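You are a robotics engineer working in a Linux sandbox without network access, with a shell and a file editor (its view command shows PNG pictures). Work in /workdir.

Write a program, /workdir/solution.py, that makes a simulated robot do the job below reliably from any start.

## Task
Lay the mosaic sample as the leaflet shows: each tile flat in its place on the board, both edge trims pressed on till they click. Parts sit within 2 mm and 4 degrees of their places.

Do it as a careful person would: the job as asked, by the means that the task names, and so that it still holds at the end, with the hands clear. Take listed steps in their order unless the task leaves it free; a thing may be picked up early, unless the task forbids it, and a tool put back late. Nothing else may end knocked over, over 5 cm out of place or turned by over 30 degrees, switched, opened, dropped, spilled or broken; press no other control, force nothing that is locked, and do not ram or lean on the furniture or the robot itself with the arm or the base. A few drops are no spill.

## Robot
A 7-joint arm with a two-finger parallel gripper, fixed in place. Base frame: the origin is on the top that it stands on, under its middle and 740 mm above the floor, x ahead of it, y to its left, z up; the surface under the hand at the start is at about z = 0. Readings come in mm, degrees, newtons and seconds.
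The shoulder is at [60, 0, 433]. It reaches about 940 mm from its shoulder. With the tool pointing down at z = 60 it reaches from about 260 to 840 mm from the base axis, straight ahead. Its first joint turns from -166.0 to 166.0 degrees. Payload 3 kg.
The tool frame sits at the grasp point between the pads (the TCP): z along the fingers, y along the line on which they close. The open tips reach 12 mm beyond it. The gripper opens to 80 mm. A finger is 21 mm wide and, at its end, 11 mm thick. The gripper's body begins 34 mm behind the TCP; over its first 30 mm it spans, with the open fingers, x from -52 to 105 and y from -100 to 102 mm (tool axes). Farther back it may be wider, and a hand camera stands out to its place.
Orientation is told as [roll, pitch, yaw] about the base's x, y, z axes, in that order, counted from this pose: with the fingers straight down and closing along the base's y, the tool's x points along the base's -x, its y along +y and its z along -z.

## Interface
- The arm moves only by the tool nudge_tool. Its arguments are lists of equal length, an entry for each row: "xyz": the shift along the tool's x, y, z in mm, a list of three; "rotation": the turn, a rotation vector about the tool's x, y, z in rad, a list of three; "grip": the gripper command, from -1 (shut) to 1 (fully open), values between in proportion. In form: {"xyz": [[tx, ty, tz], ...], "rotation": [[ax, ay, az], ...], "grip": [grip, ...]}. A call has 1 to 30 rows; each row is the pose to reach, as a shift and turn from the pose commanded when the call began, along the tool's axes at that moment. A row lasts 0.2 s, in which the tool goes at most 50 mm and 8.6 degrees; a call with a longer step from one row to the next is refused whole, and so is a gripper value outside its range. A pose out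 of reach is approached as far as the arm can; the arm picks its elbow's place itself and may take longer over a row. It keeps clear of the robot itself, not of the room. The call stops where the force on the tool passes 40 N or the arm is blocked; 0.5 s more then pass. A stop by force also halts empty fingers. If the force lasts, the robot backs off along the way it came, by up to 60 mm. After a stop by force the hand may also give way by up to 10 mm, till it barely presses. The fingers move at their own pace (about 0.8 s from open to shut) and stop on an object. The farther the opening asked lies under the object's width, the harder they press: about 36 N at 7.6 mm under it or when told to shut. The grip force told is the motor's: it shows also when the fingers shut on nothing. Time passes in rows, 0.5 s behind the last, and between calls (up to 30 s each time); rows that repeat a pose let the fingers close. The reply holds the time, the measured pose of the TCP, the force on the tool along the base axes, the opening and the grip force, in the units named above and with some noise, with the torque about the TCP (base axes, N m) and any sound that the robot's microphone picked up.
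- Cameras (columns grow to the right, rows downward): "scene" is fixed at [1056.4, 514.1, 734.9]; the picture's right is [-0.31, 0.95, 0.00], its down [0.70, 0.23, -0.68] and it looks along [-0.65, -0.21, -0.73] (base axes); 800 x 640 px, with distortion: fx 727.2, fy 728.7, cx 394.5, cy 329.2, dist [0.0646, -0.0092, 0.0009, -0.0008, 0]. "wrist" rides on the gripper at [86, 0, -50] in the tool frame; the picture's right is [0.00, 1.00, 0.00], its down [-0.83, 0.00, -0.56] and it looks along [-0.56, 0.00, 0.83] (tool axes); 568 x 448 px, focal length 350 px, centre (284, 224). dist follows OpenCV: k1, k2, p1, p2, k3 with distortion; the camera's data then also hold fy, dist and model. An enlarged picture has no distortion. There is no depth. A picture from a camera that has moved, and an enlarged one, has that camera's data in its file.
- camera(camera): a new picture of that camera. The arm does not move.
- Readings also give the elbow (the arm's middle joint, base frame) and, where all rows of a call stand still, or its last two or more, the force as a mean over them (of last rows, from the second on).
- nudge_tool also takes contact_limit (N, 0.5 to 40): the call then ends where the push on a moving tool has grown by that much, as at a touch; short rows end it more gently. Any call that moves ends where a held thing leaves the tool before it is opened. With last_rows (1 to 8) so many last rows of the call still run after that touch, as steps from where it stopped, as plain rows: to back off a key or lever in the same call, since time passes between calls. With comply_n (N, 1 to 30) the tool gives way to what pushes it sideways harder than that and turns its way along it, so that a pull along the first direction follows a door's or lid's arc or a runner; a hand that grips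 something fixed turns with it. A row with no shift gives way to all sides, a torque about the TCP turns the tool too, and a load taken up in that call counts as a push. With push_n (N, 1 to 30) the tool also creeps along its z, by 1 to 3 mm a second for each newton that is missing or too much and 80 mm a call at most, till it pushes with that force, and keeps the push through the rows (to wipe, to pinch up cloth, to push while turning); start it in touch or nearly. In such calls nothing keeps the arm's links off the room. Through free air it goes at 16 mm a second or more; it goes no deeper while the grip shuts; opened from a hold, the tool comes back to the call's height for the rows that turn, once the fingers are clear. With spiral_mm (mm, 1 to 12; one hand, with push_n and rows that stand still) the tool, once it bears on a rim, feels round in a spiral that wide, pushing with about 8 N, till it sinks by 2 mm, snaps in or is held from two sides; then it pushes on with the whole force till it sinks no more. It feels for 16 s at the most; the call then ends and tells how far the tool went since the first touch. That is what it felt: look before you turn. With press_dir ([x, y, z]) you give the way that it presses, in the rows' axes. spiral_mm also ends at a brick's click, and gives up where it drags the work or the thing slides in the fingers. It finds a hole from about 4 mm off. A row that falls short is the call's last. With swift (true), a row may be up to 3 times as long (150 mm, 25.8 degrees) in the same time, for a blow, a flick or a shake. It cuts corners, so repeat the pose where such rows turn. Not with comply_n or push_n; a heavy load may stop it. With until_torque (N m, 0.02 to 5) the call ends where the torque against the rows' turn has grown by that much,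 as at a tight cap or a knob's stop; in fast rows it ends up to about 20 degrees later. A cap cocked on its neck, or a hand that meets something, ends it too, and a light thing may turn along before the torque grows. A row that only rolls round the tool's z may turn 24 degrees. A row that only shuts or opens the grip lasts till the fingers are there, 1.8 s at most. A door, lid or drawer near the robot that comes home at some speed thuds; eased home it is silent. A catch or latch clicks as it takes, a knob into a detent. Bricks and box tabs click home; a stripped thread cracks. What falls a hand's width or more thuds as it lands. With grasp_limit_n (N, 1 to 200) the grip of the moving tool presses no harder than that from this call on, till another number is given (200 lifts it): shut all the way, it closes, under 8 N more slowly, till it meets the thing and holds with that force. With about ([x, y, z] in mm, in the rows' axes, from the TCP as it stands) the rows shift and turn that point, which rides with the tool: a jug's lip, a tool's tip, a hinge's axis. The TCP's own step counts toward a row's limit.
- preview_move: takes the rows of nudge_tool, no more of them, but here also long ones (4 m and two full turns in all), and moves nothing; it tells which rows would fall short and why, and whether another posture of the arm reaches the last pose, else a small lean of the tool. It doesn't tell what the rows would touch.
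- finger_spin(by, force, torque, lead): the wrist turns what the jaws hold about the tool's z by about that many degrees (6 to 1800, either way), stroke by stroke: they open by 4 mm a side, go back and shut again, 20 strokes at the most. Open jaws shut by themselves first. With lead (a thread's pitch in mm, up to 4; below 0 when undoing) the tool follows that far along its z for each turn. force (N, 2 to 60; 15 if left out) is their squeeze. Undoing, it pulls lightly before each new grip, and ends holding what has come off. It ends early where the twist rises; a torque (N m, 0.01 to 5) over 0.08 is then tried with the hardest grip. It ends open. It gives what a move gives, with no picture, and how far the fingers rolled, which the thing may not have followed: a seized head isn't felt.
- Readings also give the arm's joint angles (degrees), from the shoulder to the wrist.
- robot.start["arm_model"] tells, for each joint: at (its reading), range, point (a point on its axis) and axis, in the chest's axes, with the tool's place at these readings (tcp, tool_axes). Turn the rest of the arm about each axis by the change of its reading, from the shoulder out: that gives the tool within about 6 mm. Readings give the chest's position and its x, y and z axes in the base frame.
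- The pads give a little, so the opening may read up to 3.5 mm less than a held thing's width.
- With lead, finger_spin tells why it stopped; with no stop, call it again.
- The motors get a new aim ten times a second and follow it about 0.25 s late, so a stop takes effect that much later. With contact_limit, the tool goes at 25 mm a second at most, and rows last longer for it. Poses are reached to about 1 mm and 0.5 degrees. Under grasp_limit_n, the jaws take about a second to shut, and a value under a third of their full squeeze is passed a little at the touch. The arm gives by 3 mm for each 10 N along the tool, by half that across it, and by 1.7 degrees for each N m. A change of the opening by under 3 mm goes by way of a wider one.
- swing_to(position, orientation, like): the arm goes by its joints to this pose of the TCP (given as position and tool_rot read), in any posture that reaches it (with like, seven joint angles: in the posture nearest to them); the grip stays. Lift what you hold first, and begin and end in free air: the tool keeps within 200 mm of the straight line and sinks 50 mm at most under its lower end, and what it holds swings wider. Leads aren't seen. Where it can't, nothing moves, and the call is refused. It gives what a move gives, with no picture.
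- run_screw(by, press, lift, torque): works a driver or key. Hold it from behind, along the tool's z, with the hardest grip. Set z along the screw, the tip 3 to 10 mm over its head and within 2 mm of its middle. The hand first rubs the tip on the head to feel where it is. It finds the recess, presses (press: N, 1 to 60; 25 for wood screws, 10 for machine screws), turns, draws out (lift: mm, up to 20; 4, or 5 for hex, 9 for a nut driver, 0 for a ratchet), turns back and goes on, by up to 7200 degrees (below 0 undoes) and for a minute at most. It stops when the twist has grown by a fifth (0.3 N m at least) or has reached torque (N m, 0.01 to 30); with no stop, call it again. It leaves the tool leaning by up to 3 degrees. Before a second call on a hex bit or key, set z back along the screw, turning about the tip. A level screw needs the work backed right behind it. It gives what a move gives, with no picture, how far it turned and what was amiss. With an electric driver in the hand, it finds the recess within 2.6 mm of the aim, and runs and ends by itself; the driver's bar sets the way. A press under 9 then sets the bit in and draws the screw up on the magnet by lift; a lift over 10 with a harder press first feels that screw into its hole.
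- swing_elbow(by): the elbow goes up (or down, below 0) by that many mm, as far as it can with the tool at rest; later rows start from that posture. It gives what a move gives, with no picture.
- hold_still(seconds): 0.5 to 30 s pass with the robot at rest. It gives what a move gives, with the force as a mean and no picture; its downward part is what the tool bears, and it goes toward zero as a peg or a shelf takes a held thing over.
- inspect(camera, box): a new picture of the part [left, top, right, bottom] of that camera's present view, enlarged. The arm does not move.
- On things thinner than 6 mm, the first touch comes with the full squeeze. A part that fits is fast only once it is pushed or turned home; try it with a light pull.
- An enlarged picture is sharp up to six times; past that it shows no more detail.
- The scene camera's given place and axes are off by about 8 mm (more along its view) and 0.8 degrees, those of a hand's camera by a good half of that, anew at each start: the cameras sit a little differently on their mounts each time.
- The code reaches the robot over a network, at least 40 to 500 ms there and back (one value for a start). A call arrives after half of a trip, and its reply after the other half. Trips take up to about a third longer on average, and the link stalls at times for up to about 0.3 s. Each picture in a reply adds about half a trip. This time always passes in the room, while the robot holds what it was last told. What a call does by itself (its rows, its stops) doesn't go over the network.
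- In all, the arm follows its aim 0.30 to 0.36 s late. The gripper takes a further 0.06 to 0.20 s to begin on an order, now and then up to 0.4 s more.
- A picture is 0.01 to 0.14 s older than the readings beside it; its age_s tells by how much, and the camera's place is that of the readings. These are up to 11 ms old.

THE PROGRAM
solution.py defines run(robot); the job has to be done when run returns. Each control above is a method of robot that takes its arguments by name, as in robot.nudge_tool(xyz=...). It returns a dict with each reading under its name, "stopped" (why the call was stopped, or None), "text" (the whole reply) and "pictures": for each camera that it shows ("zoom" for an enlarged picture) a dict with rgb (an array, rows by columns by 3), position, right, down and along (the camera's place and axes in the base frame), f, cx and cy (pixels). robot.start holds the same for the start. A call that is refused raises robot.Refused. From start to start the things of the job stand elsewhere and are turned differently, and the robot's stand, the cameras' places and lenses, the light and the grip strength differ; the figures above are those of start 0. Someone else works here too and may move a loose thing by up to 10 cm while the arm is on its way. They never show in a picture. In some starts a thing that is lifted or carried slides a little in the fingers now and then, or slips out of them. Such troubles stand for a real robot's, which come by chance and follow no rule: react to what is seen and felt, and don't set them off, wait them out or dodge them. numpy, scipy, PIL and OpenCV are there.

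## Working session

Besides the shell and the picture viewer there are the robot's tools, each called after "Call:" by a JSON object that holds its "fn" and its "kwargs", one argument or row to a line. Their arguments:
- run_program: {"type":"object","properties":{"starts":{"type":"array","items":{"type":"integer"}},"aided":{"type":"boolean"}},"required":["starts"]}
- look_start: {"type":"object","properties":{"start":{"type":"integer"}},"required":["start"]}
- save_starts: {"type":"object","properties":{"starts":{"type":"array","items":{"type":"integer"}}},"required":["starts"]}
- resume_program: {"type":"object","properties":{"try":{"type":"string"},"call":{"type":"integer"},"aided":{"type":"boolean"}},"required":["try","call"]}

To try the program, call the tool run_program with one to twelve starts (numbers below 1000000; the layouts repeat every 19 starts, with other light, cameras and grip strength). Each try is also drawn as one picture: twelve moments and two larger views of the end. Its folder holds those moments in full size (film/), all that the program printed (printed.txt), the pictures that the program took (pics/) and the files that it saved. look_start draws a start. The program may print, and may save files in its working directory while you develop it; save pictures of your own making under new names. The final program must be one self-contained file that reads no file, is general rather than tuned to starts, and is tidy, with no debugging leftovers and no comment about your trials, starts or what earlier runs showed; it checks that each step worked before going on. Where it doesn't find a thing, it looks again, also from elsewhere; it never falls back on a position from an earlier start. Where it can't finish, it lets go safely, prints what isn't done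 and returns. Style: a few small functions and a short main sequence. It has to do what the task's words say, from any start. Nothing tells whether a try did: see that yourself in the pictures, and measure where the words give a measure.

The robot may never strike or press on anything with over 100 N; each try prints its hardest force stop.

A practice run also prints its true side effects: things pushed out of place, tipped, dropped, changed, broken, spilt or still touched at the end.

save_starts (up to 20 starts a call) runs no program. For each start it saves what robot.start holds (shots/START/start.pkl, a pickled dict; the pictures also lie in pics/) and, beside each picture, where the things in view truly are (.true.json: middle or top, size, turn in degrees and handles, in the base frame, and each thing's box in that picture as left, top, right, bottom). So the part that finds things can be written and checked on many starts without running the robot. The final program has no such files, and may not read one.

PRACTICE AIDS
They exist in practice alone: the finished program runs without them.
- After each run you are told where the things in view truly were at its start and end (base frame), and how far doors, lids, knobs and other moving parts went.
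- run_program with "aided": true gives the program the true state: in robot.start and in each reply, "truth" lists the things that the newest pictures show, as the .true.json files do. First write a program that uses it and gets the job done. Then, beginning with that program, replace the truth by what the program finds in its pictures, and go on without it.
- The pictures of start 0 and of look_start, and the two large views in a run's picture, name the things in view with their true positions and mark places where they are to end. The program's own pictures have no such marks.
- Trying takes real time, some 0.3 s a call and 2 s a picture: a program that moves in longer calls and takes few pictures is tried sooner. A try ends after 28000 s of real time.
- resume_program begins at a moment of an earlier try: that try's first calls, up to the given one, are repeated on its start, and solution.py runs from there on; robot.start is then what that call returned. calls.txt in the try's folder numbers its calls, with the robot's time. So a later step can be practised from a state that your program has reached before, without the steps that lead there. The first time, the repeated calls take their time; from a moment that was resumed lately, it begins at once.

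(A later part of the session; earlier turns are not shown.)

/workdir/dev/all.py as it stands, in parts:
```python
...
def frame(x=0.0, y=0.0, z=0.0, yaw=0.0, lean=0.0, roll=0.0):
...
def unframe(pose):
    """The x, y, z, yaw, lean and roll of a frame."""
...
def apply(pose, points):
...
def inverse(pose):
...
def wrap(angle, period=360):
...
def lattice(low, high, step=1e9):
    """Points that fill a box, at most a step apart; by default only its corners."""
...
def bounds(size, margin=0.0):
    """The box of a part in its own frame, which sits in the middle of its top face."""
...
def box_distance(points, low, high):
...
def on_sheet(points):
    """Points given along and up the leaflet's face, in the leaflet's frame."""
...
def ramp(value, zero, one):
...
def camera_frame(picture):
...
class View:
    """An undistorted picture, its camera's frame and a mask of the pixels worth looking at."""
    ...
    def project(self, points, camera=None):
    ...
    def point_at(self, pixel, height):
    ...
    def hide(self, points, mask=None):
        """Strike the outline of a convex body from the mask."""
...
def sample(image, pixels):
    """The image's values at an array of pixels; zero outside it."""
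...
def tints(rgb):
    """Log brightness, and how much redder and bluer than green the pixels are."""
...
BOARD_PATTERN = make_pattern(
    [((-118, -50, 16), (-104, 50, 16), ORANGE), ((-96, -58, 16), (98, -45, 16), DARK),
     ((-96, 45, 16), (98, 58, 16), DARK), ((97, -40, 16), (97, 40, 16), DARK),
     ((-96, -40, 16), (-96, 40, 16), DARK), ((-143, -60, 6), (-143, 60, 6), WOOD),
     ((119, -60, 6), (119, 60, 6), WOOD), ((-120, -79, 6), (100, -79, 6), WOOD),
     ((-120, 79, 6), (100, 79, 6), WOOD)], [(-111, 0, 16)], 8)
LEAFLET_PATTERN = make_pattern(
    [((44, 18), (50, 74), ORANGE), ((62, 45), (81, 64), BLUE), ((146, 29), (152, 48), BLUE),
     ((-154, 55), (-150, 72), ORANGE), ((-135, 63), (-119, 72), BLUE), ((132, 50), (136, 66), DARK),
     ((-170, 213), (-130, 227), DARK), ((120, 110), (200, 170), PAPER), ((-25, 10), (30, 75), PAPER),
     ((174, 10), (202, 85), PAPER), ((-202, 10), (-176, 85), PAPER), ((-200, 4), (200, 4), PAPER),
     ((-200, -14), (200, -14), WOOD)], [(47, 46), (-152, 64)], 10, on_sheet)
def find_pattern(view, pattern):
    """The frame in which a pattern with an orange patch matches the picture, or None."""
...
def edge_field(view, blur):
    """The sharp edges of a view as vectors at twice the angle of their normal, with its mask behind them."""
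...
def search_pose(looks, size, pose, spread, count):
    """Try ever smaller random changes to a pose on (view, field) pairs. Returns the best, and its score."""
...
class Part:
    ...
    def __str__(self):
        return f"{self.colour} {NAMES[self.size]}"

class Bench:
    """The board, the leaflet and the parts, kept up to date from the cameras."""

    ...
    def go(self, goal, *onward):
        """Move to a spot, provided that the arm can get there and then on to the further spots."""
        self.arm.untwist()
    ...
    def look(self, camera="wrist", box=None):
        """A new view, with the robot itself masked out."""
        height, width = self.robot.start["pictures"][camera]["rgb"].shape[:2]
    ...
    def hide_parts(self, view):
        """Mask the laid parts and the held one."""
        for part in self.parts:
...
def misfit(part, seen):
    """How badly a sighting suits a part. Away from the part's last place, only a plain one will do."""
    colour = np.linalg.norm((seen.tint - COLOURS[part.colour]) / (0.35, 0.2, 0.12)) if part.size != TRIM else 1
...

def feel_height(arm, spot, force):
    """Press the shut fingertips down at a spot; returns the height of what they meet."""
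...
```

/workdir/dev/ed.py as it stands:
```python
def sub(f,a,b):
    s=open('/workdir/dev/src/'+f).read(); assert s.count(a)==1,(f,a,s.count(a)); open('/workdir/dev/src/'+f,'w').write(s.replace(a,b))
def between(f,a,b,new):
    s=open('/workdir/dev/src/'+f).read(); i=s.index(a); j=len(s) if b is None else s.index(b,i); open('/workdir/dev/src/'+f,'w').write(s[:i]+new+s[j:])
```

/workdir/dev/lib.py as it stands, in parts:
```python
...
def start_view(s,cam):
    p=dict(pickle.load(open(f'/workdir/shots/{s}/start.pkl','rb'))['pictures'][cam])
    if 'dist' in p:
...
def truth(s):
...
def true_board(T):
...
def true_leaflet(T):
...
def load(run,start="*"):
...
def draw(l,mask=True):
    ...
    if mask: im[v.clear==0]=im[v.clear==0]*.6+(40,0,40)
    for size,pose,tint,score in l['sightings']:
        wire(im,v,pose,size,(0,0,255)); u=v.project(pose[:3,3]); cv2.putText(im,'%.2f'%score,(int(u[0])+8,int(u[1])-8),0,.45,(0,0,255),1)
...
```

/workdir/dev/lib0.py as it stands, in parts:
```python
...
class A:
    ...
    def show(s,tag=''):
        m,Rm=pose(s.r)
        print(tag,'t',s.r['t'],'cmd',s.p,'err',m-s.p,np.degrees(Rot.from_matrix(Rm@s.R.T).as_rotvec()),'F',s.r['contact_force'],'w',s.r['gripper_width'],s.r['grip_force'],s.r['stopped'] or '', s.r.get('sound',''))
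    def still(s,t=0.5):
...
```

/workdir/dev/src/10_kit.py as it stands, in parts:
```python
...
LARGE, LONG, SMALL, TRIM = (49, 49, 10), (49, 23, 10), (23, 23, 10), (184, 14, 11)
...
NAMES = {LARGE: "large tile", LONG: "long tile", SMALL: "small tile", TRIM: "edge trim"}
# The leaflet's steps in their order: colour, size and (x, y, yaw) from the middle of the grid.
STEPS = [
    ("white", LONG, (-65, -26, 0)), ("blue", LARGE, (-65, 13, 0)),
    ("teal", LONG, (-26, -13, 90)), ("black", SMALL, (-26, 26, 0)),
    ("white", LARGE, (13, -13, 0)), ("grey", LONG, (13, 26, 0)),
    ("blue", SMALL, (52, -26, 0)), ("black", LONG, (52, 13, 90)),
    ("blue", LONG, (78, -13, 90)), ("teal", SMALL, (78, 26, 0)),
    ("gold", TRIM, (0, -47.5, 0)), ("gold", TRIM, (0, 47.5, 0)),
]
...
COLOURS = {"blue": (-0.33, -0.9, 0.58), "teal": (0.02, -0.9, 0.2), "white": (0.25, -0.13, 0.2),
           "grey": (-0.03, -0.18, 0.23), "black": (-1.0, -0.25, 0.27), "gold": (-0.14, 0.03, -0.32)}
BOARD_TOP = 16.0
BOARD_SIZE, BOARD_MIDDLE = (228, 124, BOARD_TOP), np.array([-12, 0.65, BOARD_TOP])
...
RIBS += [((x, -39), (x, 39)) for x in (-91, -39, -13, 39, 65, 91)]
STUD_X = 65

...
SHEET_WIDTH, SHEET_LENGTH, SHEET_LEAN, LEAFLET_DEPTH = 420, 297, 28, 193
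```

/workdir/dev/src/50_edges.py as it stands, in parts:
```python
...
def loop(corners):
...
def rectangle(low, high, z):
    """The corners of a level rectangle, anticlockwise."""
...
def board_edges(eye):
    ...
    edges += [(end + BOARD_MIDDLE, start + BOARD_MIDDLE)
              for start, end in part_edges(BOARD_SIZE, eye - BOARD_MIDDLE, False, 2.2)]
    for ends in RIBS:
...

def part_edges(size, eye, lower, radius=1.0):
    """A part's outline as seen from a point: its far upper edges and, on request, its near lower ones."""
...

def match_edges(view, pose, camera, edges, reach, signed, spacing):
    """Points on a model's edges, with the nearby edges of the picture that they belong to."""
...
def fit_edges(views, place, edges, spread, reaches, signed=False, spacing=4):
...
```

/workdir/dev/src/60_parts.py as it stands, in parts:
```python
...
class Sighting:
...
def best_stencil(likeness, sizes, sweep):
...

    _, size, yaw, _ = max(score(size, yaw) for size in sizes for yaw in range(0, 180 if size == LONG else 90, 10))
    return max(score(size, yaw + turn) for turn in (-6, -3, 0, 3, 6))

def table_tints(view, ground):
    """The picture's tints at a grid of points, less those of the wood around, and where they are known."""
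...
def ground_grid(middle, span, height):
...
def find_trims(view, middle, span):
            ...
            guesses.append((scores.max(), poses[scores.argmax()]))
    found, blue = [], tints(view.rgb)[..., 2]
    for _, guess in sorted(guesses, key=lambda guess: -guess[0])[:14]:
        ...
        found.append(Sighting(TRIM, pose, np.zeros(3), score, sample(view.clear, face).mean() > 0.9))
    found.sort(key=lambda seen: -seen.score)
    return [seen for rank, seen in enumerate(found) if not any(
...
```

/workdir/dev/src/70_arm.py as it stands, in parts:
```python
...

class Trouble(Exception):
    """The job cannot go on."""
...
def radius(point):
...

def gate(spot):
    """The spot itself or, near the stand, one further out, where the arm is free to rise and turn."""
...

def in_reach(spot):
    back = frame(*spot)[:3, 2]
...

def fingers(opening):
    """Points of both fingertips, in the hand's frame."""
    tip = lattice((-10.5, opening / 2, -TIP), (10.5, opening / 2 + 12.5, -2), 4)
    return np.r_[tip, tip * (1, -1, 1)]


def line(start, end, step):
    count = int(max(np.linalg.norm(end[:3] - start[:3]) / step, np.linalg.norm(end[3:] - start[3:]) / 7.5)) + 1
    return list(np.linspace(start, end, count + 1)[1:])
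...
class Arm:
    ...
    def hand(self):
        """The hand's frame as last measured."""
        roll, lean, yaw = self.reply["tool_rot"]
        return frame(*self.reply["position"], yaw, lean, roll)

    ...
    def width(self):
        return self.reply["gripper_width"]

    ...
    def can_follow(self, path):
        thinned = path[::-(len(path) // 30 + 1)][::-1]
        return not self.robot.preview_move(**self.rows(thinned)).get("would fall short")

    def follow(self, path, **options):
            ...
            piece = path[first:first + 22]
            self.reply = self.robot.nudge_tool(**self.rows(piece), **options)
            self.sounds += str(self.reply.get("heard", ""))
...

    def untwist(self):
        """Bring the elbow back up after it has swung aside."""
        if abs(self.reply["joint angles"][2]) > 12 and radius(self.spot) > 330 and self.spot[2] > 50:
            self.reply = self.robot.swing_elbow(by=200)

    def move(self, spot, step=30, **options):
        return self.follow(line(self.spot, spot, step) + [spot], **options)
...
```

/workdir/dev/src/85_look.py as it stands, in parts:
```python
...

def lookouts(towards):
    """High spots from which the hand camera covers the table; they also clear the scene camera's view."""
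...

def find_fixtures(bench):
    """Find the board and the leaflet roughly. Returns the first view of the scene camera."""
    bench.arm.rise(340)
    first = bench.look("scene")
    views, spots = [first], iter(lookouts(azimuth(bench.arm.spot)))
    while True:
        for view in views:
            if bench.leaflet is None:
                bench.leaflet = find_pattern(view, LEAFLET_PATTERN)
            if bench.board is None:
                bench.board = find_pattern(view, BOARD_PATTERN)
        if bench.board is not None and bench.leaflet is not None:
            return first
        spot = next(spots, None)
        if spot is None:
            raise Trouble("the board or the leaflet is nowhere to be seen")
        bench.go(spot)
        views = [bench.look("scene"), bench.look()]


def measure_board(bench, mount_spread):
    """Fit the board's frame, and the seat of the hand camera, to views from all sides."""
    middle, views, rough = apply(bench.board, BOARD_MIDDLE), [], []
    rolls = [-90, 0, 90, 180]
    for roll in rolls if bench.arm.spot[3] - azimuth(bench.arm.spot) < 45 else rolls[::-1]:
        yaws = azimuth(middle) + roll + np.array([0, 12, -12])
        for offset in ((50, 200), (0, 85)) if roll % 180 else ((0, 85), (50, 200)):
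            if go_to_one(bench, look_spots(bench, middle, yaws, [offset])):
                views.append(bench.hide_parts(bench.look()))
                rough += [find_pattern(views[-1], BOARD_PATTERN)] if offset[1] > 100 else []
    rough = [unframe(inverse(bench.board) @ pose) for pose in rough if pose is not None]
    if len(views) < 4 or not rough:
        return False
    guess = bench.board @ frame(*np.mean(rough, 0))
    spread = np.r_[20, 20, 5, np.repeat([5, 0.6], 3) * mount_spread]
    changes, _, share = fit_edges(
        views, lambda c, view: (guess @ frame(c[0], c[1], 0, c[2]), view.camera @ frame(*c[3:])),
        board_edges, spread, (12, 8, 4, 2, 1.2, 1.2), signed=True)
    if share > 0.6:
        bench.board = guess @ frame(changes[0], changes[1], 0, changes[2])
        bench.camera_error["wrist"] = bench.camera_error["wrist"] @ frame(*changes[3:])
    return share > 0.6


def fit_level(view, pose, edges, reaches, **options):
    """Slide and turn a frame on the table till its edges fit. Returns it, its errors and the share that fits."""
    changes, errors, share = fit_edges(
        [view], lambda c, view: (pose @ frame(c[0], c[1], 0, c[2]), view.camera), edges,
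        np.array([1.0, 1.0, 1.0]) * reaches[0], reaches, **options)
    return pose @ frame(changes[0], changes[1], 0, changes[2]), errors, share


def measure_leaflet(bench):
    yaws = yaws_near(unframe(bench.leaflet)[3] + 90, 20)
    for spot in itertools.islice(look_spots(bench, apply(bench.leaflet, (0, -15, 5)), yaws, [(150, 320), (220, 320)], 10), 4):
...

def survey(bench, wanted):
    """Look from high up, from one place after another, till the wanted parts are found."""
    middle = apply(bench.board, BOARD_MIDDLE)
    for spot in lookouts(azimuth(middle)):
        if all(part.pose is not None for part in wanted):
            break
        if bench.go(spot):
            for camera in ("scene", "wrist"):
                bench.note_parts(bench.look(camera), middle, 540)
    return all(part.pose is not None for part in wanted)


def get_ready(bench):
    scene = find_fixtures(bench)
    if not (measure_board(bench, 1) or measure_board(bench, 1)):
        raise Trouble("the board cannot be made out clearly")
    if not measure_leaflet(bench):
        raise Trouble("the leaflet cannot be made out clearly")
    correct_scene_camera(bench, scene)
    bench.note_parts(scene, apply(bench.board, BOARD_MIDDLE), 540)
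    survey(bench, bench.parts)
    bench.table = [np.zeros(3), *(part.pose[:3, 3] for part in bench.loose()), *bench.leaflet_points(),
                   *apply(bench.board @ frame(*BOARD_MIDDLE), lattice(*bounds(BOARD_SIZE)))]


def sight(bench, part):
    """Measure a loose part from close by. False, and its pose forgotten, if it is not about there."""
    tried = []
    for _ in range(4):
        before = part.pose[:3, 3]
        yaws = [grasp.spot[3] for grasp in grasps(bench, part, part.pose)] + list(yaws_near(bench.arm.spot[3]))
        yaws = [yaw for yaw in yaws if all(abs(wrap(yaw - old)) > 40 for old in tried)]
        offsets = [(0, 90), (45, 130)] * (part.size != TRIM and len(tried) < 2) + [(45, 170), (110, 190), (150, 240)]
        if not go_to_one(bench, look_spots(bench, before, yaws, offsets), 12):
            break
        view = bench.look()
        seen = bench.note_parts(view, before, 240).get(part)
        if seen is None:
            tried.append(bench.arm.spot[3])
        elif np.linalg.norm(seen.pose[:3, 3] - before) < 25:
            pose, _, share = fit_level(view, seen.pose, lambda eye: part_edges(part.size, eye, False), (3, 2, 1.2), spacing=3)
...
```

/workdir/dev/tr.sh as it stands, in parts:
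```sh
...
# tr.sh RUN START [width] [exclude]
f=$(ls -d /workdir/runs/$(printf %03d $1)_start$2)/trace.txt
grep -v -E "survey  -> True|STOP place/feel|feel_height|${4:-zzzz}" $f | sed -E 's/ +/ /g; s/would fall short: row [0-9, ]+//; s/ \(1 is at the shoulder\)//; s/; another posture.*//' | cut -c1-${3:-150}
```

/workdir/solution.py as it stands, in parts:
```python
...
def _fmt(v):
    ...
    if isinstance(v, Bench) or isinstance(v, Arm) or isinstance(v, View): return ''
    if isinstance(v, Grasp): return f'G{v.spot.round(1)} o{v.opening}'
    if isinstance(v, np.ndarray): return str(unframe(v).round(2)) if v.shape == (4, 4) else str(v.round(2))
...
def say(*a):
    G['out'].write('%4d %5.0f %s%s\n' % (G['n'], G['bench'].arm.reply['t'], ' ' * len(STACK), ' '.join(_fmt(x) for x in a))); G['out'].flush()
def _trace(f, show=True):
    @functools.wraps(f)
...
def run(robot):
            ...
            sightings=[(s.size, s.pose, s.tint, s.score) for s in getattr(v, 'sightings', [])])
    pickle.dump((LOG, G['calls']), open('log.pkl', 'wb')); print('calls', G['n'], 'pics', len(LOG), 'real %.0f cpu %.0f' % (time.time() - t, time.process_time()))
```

View /workdir/v/a.png

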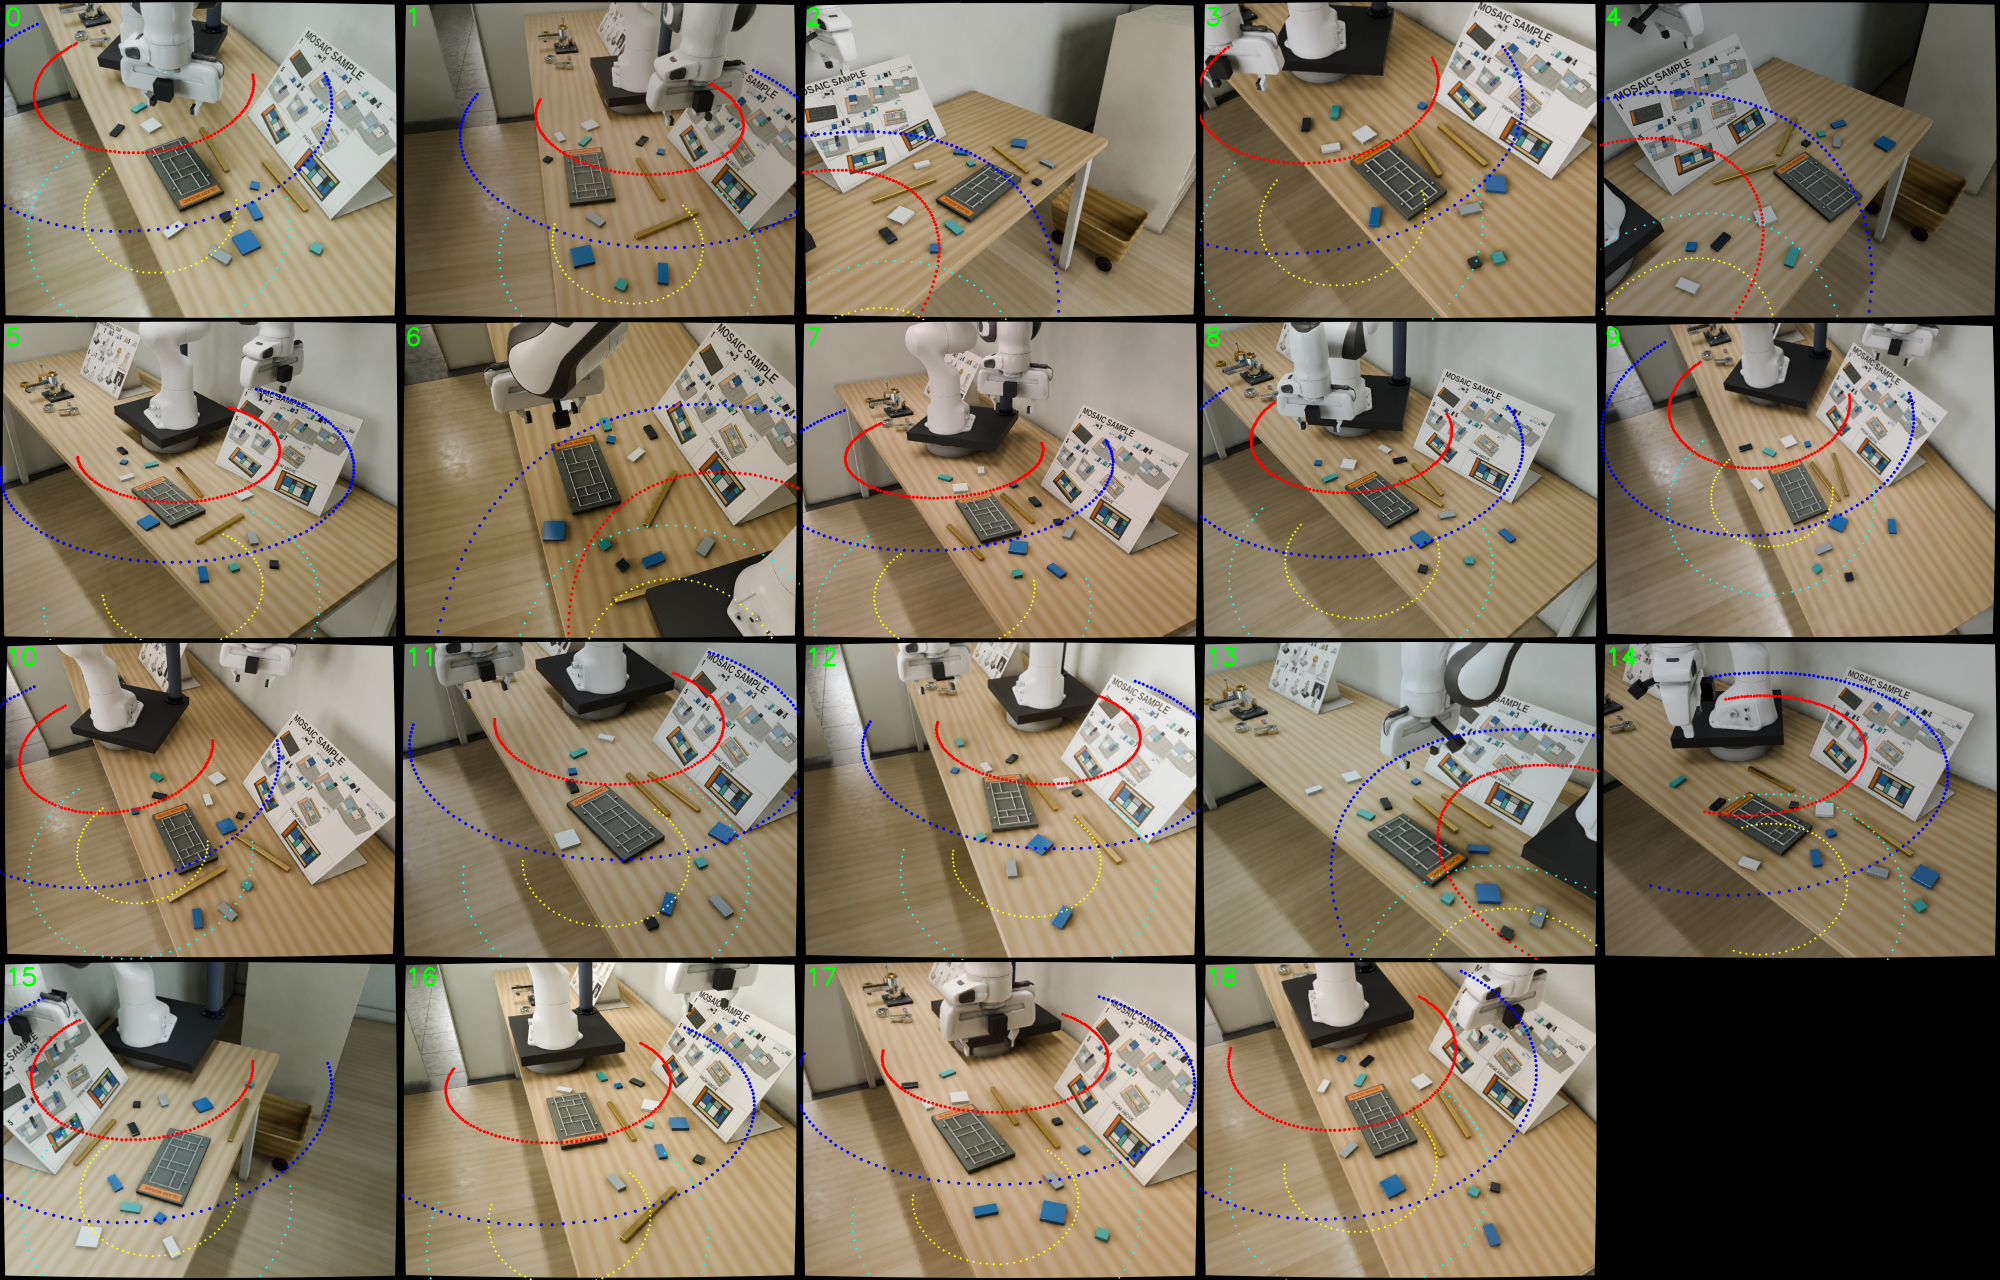

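```bash
cd /workdir/dev; python3 - <<'E'
from ed import *
between('60_parts.py','    found, blue = [], tints(view.rgb)[..., 2]','    found.sort(','''    found, tint = [], tints(view.rgb)
    for _, guess in sorted(guesses, key=lambda guess: -guess[0])[:14]:
        pose, score = search_pose([(view, field)], TRIM, guess, (4, 3, 0, 2, 0, 0), 200)
        pixels = view.project(apply(pose, lattice((-88, -30, 0), (88, 30, 0), 6)))
        strips, clear = sample(tint, pixels).reshape(-1, 11, 3), sample(view.clear, pixels).reshape(-1, 11) > 0.5
        left, face, right = (np.median(strips[:, band][clear[:, band]], 0) if clear[:, band].any() else None
                             for band in (np.s_[:2], np.s_[5:6], np.s_[9:]))
        sides = [side for side in (left, right) if side is not None]
        if face is not None and sides:
            yellower = np.clip(np.mean(sides, 0)[2] - face[2], -0.3, 0.3)
            unlike = np.linalg.norm((sides[0] - sides[-1]) * (0.4, 1, 1))
            score += 0.2 + 0.7 * yellower - 0.25 * ramp(unlike, 0.08, 0.25)
            found.append(Sighting(TRIM, pose, face, score, clear[:, 5].mean() > 0.9))
''')
sub('10_kit.py','STUD_X = 65','GRID_SIZE, STUD_SIZE, STUD_X, STUD_Y = (184, 80, 4.2), (7, 7, 6), 65, 47.5')
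sub('10_kit.py','(0, -47.5, 0)), ("gold", TRIM, (0, 47.5, 0))','(0, -47.5, 0)), ("gold", TRIM, (0, 47.5, 0))')
between('70_arm.py','CARRY =','class Trouble','''CARRY = 58.0                 # the hand's height on its way over the table
ROLL_RANGE = (-105, 200)     # the hand's yaw, counted from the arm's direction
STAND = [((-190, -130, 70), (150, 215, 100)), ((-110, -110, 0), (110, 110, 70)),
         ((-110, -95, 100), (135, 95, 520)), ((-190, 125, 100), (-105, 215, 900))]
HAND = np.concatenate([lattice(*box, 16) for box in (
    ((-33, -103, 34), (33, 103, 110)), ((-106, -26, 36), (-33, 26, 100)), ((33, -26, 34), (52, 26, 100)),
    ((-11, -50, 10), (11, 50, 34)))] + [lattice((-60, -60, 110), (60, 60, 290), 40)])


''')
between('70_arm.py','def gate(','def in_reach','''def gate(spot, heading):
    """The spot itself or, near the stand, one further out, where the arm is free to rise and turn."""
    step = np.r_[10 * frame(yaw=heading)[:3, 0], 0, 0]
    return next(spot + k * step for k in itertools.count() if radius(spot + k * step) > 360)


''')
between('70_arm.py','def fingers(','def line','''def fingers(opening):
    """Points of both fingers with a little room round them, in the hand's frame."""
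    x, y, z = lattice((-12, 0, -TIP), (12, 14, 24), 4).T
    finger = np.c_[x, opening / 2 - 1 + y * (1 + (z + TIP) / 40), z]
    return np.r_[finger, finger * (1, -1, 1)]


''')
between('70_arm.py','    def untwist(','    def move(','''    def raise_elbow(self):
        self.reply = self.robot.swing_elbow(by=200)

''')
E
cat > src/80_bench.py <<'E'


# ---------------------------------------------------------------- what the robot knows of the bench

@dataclass(eq=False)
class Part:
    colour: str
    size: tuple
    place: np.ndarray            # its frame when laid, in the board's frame
    pose: np.ndarray = None      # where it lies, if known
    laid: bool = False
    dropped: bool = False        # it may lie anyhow, and its pose is only a guess
    misses: int = 0              # grips that failed on it

    def __str__(self):
        return f"{self.colour} {NAMES[self.size]}"

    def body(self, pose=None, margin=0.0):
        return apply(self.pose if pose is None else pose, lattice(*bounds(self.size, margin), 8))

    def lies_flat(self, pose):
        return abs(self.body(pose)[:, 2].max() - self.size[2]) < 3


class Bench:
    """The board, the leaflet and the parts, kept up to date from the cameras."""

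    def __init__(self, robot):
        self.robot, self.arm = robot, Arm(robot)
        self.parts = [Part(colour, size, frame(x, y, BOARD_TOP + size[2], yaw))
                      for colour, size, (x, y, yaw) in STEPS]
        self.board = self.leaflet = None
        self.held = self.in_hand = None
        self.camera_error = {"wrist": np.eye(4), "scene": np.eye(4)}
        self.mount = inverse(self.arm.hand) @ camera_frame(robot.start["pictures"]["wrist"])
        self.table = None            # a patch known to be table top
        self.record = None           # a spot, and the view of the board from there after the last step
        self.searched = []           # places where a close look did not find the part expected
        self.surveys = 0

    # ---- room

    @property
    def middle(self):
        return apply(self.board, BOARD_MIDDLE)

    def board_points(self, margin=0.0):
        return apply(self.board, BOARD_MIDDLE + lattice(*bounds(BOARD_SIZE, margin), 40))

    def leaflet_points(self):
        face = on_sheet(lattice((-SHEET_WIDTH / 2 - 6, -8), (SHEET_WIDTH / 2 + 6, SHEET_LENGTH + 6), 40))
        return apply(self.leaflet, np.r_[face, lattice((-215, 0, 0), (215, LEAFLET_DEPTH + 5, 0), 40)])

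    def over_table(self, points):
        return (self.table.find_simplex(np.reshape(points, (len(points), -1))[:, :2]) >= 0).all()

    def room(self, points):
        """How far some points stay from the leaflet, the wall behind it and the robot's stand."""
        gaps = [box_distance(points, *box).min() + 5 for box in STAND]
        if self.leaflet is not None:
            x, y, z = apply(inverse(self.leaflet), points).T
            lean = np.radians(SHEET_LEAN)
            outside = [z * np.sin(lean) - y * np.cos(lean), abs(x) - SHEET_WIDTH / 2, z - SHEET_LENGTH * np.cos(lean) - 3]
            gaps += [np.max(outside, 0).min() - 4, LEAFLET_DEPTH + 30 - y.max()]
        return min(gaps)

    def hand_room(self, spot):
        points = HAND if self.held is None else np.r_[HAND, self.held.body(self.in_hand)]
        return self.room(apply(frame(*spot), points))

    def gap(self, points, but):
        """How far some points stay from the board and from all parts but one."""
        things = [(part.pose, part.size) for part in self.parts if part.pose is not None and part is not but]
        things.append((self.board @ frame(*BOARD_MIDDLE), BOARD_SIZE))
        things.append((self.board @ frame(z=BOARD_TOP + GRID_SIZE[2]), GRID_SIZE))
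        things += [(self.board @ frame(x, y, BOARD_TOP + STUD_SIZE[2]), STUD_SIZE)
                   for x in (-STUD_X, STUD_X) for y in (-STUD_Y, STUD_Y)]
        return min(box_distance(apply(inverse(pose), points), *bounds(size)).min() for pose, size in things)

    # ---- moving about

    def ways(self, start, goal):
        """Lists of stops between two spots, low and direct ones first."""
        lowest = max(start[2], goal[2], CARRY)
        for z in [lowest] + [z for z in (130, 220, 330) if z > lowest]:
            if z < 140:
                yield [at_height(start, z), at_height(goal, z)]
            for towards in ([] if self.board is None else [self.middle]) + [None]:
                first, last = (gate(at_height(spot, max(spot[2], CARRY)),
                                    azimuth(spot if towards is None else towards - spot[:3] + SHOULDER))
                               for spot in (start, goal))
                for turning in [None, first, last] if towards is None else [None, first, last, towards]:
                    turn = [] if turning is None else [np.r_[turning[:2], z, spot[3], 0] for spot in (start, goal)]
                    yield [at_height(start, first[2]), first, at_height(first, z), *turn,
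                           at_height(last, z), last, at_height(goal, last[2])]

    def routes(self, goal):
        """Free paths to a spot. Those that carry a part past the table's edge come last."""
        start, known, risky = self.arm.spot, [], []
        least = min(15, self.hand_room(start) - 1, self.hand_room(goal) - 1)
        for stops, shape in itertools.product(self.ways(start, goal), (line, arc)):
            legs = [(a, b) for a, b in itertools.pairwise([start, *stops, goal]) if abs(b - a).max() > 0.5]
            path = np.array([spot for leg in legs for spot in shape(*leg, 38)] + [goal])
            if any(old.shape == path.shape and abs(old - path).max() < 20 for old in known):
                continue
            known.append(path)
            if all(in_reach(spot) and self.hand_room(spot) > least for spot in path if abs(spot - start)[:2].max() > 1):
                if self.held is None or self.over_table(path):
                    yield list(path)
                else:
                    risky.append(list(path))
        yield from risky

    def go(self, goal, *onward):
        """Move to a spot, provided that the arm can get there and then on to the further spots."""
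        for path in itertools.islice(self.routes(goal), 5):
            if self.arm.can_follow(path + list(onward)):
                return self.arm.follow(path + [goal])
        return False

    # ---- looking

    def look(self, camera="wrist", box=None):
        """A new view, with the robot itself masked out."""
        height, width = self.robot.start["pictures"][camera]["rgb"].shape[:2]
        picture = self.robot.inspect(camera=camera, box=box or [0, 0, width, height])["pictures"]["zoom"]
        view = View(picture, camera_frame(picture) @ self.camera_error[camera])
        hand, half = self.arm.hand, self.arm.width / 2
        finger = np.r_[lattice((-13, half - 2, -15), (13, half + 15, -15)), lattice((-15, half - 2, 36), (15, half + 36, 36))]
        for side in (1, -1):
            view.hide(apply(hand, finger * (1, side, 1)))
        for box in STAND:
            view.hide(lattice(*box, 50))
        if camera == "scene":
            joints = [SHOULDER, self.arm.reply["elbow"], apply(hand, (0, 0, 230))]
            for link in itertools.pairwise(joints):
                view.hide(np.concatenate([lattice(np.subtract(end, 80), np.add(end, 80)) for end in link]))
            view.hide(apply(hand, HAND))
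        return view

    def hide_parts(self, view):
        """Mask the laid parts and the held one."""
        for part in self.parts:
            if part.laid:
                view.hide(part.body(margin=2))
        if self.held is not None:
            view.hide(self.held.body(self.arm.hand @ self.in_hand, 4))
        return view

    def note_parts(self, view, middle, span):
        """Bring the loose parts' poses up to date from a view; returns the sighting of each one seen."""
        view.hide(self.leaflet_points())
        view.hide(self.board_points(3))
        self.hide_parts(view)
        sightings = find_tiles(view, middle, span) + find_trims(view, middle, span)
        parts = [part for part in self.parts if not part.laid and part is not self.held]
        costs = np.array([[self.misfit(part, seen) for seen in sightings] + [6.5] * len(parts) for part in parts])
        matched = {parts[row]: sightings[column] for row, column in zip(*linear_sum_assignment(costs))
                   if column < len(sightings)}
        for part, seen in matched.items():
            part.pose = seen.pose if seen.whole else part.pose
        view.sightings = sightings
        return matched

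    def misfit(self, part, seen):
        """How badly a sighting suits a part. Away from the part's last place, only a plain one will do."""
        colour = 1 if part.size == TRIM else np.linalg.norm((seen.tint - COLOURS[part.colour]) / (0.35, 0.2, 0.12))
        moved = 100 if part.pose is None else np.linalg.norm(part.pose[:2, 3] - seen.pose[:2, 3])
        if seen.size == part.size and moved < 25 and seen.score > 0.65:
            return colour + moved / 25
        if seen.size == part.size and moved < 180 and seen.score > (0.65 if part.dropped else 0.8) and seen.whole:
            doubt = sum(np.linalg.norm(point - seen.pose[:2, 3]) < 25 for point in self.searched)
            return colour + 2 + 5 * (1 - seen.score) + 2 * doubt
        return 100.0
E
python3 - <<'E'
from ed import *
sub('10_kit.py','STEPS = [','STEPS = [')
between('85_look.py','def lookouts(','def measure_board','''def find_fixtures(bench):
    """Find the board and the leaflet roughly: with the scene camera, else from over where that points."""
    bench.arm.rise(340)
    first = bench.look("scene")
    aim = first.point_at(first.centre, 0)
    spots = (np.r_[SHOULDER[:2] + reach * frame(yaw=azimuth(aim) + turn)[:2, 0], 340, azimuth(aim) + roll, 0]
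             for reach, turn in ((400, 0), (580, 0), (400, -25), (400, 25)) for roll in (0, 90, 180, -90))
    views = [first]
    while True:
        for view in views:
            if bench.leaflet is None:
                bench.leaflet = find_pattern(view, LEAFLET_PATTERN)
            if bench.board is None:
                bench.board = find_pattern(view, BOARD_PATTERN)
        if bench.board is not None and bench.leaflet is not None:
            return first
        if not go_to_one(bench, spots):
            raise Trouble("the board or the leaflet is nowhere to be seen")
        views = [bench.look("scene"), bench.look()]


''')
between('85_look.py','def measure_board','def fit_level','''def measure_board(bench, mount_spread):
    """Fit the board's frame, and the seat of the hand camera, to views from all sides."""
    middle, views, rough = bench.middle, [], []
    rolls = [-90, 0, 90, 180]
    for roll in rolls if bench.arm.spot[3] - azimuth(bench.arm.spot) < 45 else rolls[::-1]:
        yaws = azimuth(middle) + roll + np.array([0, 12, -12])
        for offset in ((50, 200), (0, 85)) if roll % 180 else ((0, 85), (50, 200)):
            if go_to_one(bench, look_spots(bench, middle, yaws, [offset])):
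                views.append(bench.look())
                rough += [find_pattern(views[-1], BOARD_PATTERN)] if offset[1] > 100 else []
    rough = [unframe(inverse(bench.board) @ pose) for pose in rough if pose is not None]
    if len(views) < 4 or not rough:
        return False
    set_board(bench, bench.board @ frame(*np.median(rough, 0)))
    spread = np.r_[20, 20, 5, np.repeat([5, 0.6], 3) * mount_spread]
    changes, _, share = fit_edges(
        [bench.hide_parts(view) for view in views],
        lambda c, view: (bench.board @ frame(c[0], c[1], 0, c[2]), view.camera @ frame(*c[3:])),
        board_edges, spread, (12, 8, 4, 2, 1.2, 1.2), signed=True)
    measure_board.dbg = changes, share, len(views), len(rough)
    if share > 0.6:
        set_board(bench, bench.board @ frame(changes[0], changes[1], 0, changes[2]))
        bench.camera_error["wrist"] = bench.camera_error["wrist"] @ frame(*changes[3:])
    return share > 0.6


def set_board(bench, pose):
    bench.board = pose
    for part in bench.parts:
        if part.laid:
            part.pose = pose @ part.place


''')
between('85_look.py','def survey(',None,'''def survey(bench, wanted):
    """Look from high up, from one place after another, till the wanted parts are found."""
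    lookouts = list(itertools.product((0, 180, 90), (0, -280, 280)))
    for _ in lookouts:
        if all(part.pose is not None for part in wanted):
            break
        turn, along = lookouts[bench.surveys % len(lookouts)]
        bench.surveys += 1
        point = bench.middle + bench.leaflet[:3, :3] @ (along, 80, 0)
        if go_to_one(bench, look_spots(bench, point, yaws_near(azimuth(point) + turn), [(100, 300), (200, 300)])):
            bench.note_parts(bench.look(), point, 400)
            bench.note_parts(bench.look("scene"), bench.middle, 540)
    return all(part.pose is not None for part in wanted)


def keep_record(bench):
    """Take a view of the board, against which anything that falls on it will show."""
    spots = look_spots(bench, bench.middle, yaws_near(bench.arm.spot[3]), [(60, 200)])
    if not go_to_one(bench, spots):
        raise Trouble("the board cannot be looked over")
    view = bench.look()
    for part in bench.parts:
        if part.pose is not None and not part.laid:
            view.hide(part.body(margin=6))
    bench.record = bench.arm.spot, view


def get_ready(bench):
    scene = find_fixtures(bench)
    if not (measure_board(bench, 1) or measure_board(bench, 1)):
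        raise Trouble("the board cannot be made out clearly")
    if not measure_leaflet(bench):
        raise Trouble("the leaflet cannot be made out clearly")
    correct_scene_camera(bench, scene)
    bench.note_parts(scene, bench.middle, 540)
    survey(bench, bench.parts)
    tiles = [part.body(margin=10) for part in bench.parts if part.pose is not None and part.size != TRIM]
    bench.table = Delaunay(np.concatenate([*tiles, bench.board_points(), bench.leaflet_points(), [(0, 0, 0)]])[:, :2])
    keep_record(bench)


def sight(bench, part):
    """Measure a loose part from close by. False, and its pose forgotten, if it is not about there."""
    tried = []
    for _ in range(5):
        before = part.pose[:3, 3]
        yaws = [grasp.spot[3] for grasp in grasps(bench, part, part.pose)] + list(yaws_near(bench.arm.spot[3]))
        yaws = [yaw for yaw in yaws if all(abs(wrap(yaw - old)) > 50 for old in tried)]
        offsets = [(0, 90), (45, 130)] * (part.size != TRIM and not tried) + [(45, 170), (110, 190), (150, 240)]
        if not go_to_one(bench, look_spots(bench, before, yaws, offsets), 12):
            break
        view = bench.look()
        seen = bench.note_parts(view, before, 240).get(part)
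        if seen is None:
            tried.append(bench.arm.spot[3])
        elif np.linalg.norm(seen.pose[:3, 3] - before) < 25:
            part.pose = seen.pose
            if part.size != TRIM:
                pose, _, share = fit_level(view, seen.pose, lambda eye: part_edges(part.size, eye), (3, 2, 1.2), spacing=3)
                part.pose = pose if share > 0.5 else seen.pose
            sight.dbg = seen.score, seen.whole, seen.tint, part.pose
            return True
        else:
            tried = []
    bench.searched.append(part.pose[:2, 3])
    part.pose = None
    return False


# ---------------------------------------------------------------- finding a part that fell

def change_on_board(bench, part):
    """The rough pose of a part that has come to lie on or against the board since the record, or None."""
    spot, before = bench.record
    if not bench.go(spot):
        return None
    now, ground = bench.look(), ground_grid(bench.middle, 210, 28.0)
    clear = np.all([sample(view.clear, view.project(ground)) > 0.99 for view in (before, now)], 0)
    old, new = (cv2.GaussianBlur(sample(tints(view.rgb), view.project(ground)), (0, 0), 0.8) for view in (before, now))
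    change = np.linalg.norm(new - old - np.median((new - old)[clear], 0), axis=2)
    near = box_distance(apply(inverse(bench.board), ground) - BOARD_MIDDLE, *bounds(BOARD_SIZE)) < part.size[0] / 2 + 20
    likeness = np.float32(ramp(change, 0.08, 0.25) * clear * near)
    eye = now.camera[:3, 3] - bench.middle
    score, _, yaw, at = best_stencil(likeness, [part.size], eye[:2] / eye[2])
    change_on_board.dbg = score
    return frame(*ground[at[1], at[0]], yaw) if score > 0.25 else None


def fit_freely(bench, part, rough):
    """Fit a part's pose, however it may lean, to views from three sides. None if nothing fits."""
    looks, first = [], bench.arm.spot[3]
    offsets = [(70, 200), (130, 220)] if part.size == TRIM else [(10, 120), (60, 150), (130, 200)]
    for turn in (0, 120, 240):
        if go_to_one(bench, look_spots(bench, rough[:3, 3], first + turn + np.array([0, 25, -25]), offsets)):
            view = bench.look()
            looks.append((view, edge_field(view, 2.0)))
    spread = (25, 9, 12, 5, 9, 12) if part.size == TRIM else (9, 9, 12, 14, 24, 24)
    pose, score = search_pose(looks, part.size, rough, spread, 15000) if looks else (None, 0)
    fit_freely.dbg = score, len(looks)
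    return pose if score > 0.25 else None


def find_dropped(bench, part):
    """Find how a part lies that slipped out or did not seat: at the board, else on the table."""
    rough = change_on_board(bench, part)
    pose = None if rough is None else fit_freely(bench, part, rough)
    if pose is None and (sight(bench, part) or survey(bench, [part])):
        pose = fit_freely(bench, part, part.pose)
    if pose is not None:
        x, y, _, yaw, _, _ = unframe(pose)
        part.pose = frame(x, y, part.size[2], yaw) if part.lies_flat(pose) else pose
    part.dropped = part.pose is None
''')
sub('50_edges.py','part_edges(BOARD_SIZE, eye - BOARD_MIDDLE, False, 2.2)','part_edges(BOARD_SIZE, eye - BOARD_MIDDLE, 2.2)')
between('50_edges.py','def part_edges','def match_edges','''def part_edges(size, eye, rounding=1.0):
    """The upper edges of a rounded box that stand out against the ground, as seen from a point."""
    low, high = bounds(size, -rounding)
    edges = []
    for start, end in loop(rectangle(low, high, high[2])):
        grazing = np.cross((end - start) / np.linalg.norm(end - start), eye - start)
        if grazing[2] > -rounding:
            offset = rounding * grazing / np.linalg.norm(grazing)
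            edges.append((start + offset, end + offset))
    return edges


''')
between('60_parts.py','    _, size, yaw, _ = max(','def table_tints','''    step = 3 if TRIM in sizes else 9
    _, size, yaw, _ = max(score(size, yaw) for size in sizes for yaw in range(0, 90 if size[0] == size[1] else 180, step))
    return max(score(size, yaw + turn * step / 3) for turn in (-1, 0, 1))


''')
E
cat > src/90_job.py <<'E'


# ---------------------------------------------------------------- picking up and putting down

SQUEEZE = 15         # newtons
RELEASE = 38.8       # the hand's height with the fingertips just above laid tiles


@dataclass
class Grasp:
    cost: float
    spot: np.ndarray
    width: float
    opening: float


def grasps(bench, part, pose, margin=0.0):
    """The ways to grip a part at a pose, best first. A trim is held off its middle, so that one end shows."""
    usual, deepest = (-14, 5.0) if part.size == TRIM else (0, 6.5)
    found = []
    for quarter, aside in itertools.product((0, 2) if part.size == TRIM else range(4),
                                            (0,) if part.lies_flat(pose) else (0, -0.25, 0.25)):
        length, width = part.size[quarter % 2], part.size[1 - quarter % 2]
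        turned = pose @ frame(yaw=90 * quarter) @ frame(usual + aside * length)
        top, lopsided = make_spot(turned[:3, 3], unframe(turned)[3]), abs(turned[2, 1]) * width / 2
        for depth, spare in itertools.product(np.arange(deepest, 2, -0.9), (14, 8)):
            spot = top + (0, 0, TIP - depth - lopsided, 0, 0)
            gap = bench.gap(apply(frame(*spot), fingers(width + spare)), part)
            if gap > 0.7 + margin / 3 and spot[2] > TIP + 2:
                further = spot + np.r_[margin * frame(yaw=azimuth(spot))[:3, 0], 0, 0]
                room = bench.hand_room(spot)
                if in_reach(spot) and in_reach(further) and room > 7 + margin:
                    cost = (abs(spot[3] - bench.arm.spot[3]) / 180 + (width > part.size[1]) + (14 - spare) / 3
                            + 10 / (gap + 3) + 30 / room + deepest - depth + lopsided / 2 + 4 * abs(aside))
                    found.append(Grasp(cost, spot, width, width + spare))
                break
    return sorted(found, key=lambda grasp: grasp.cost)


def is_handy(bench, part, pose):
    """Whether a part at that pose would lie well on the table, where it is easy to grip."""
    return (bench.over_table(part.body(pose)) and radius(pose[:3, 3]) > 260
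            and bench.room(part.body(pose)) > 20 and bool(grasps(bench, part, pose, 15)))


def shifts(bench, part):
    """Free straight slides on the table, shortest first, after which a part is easy to grip."""
    body = part.body()
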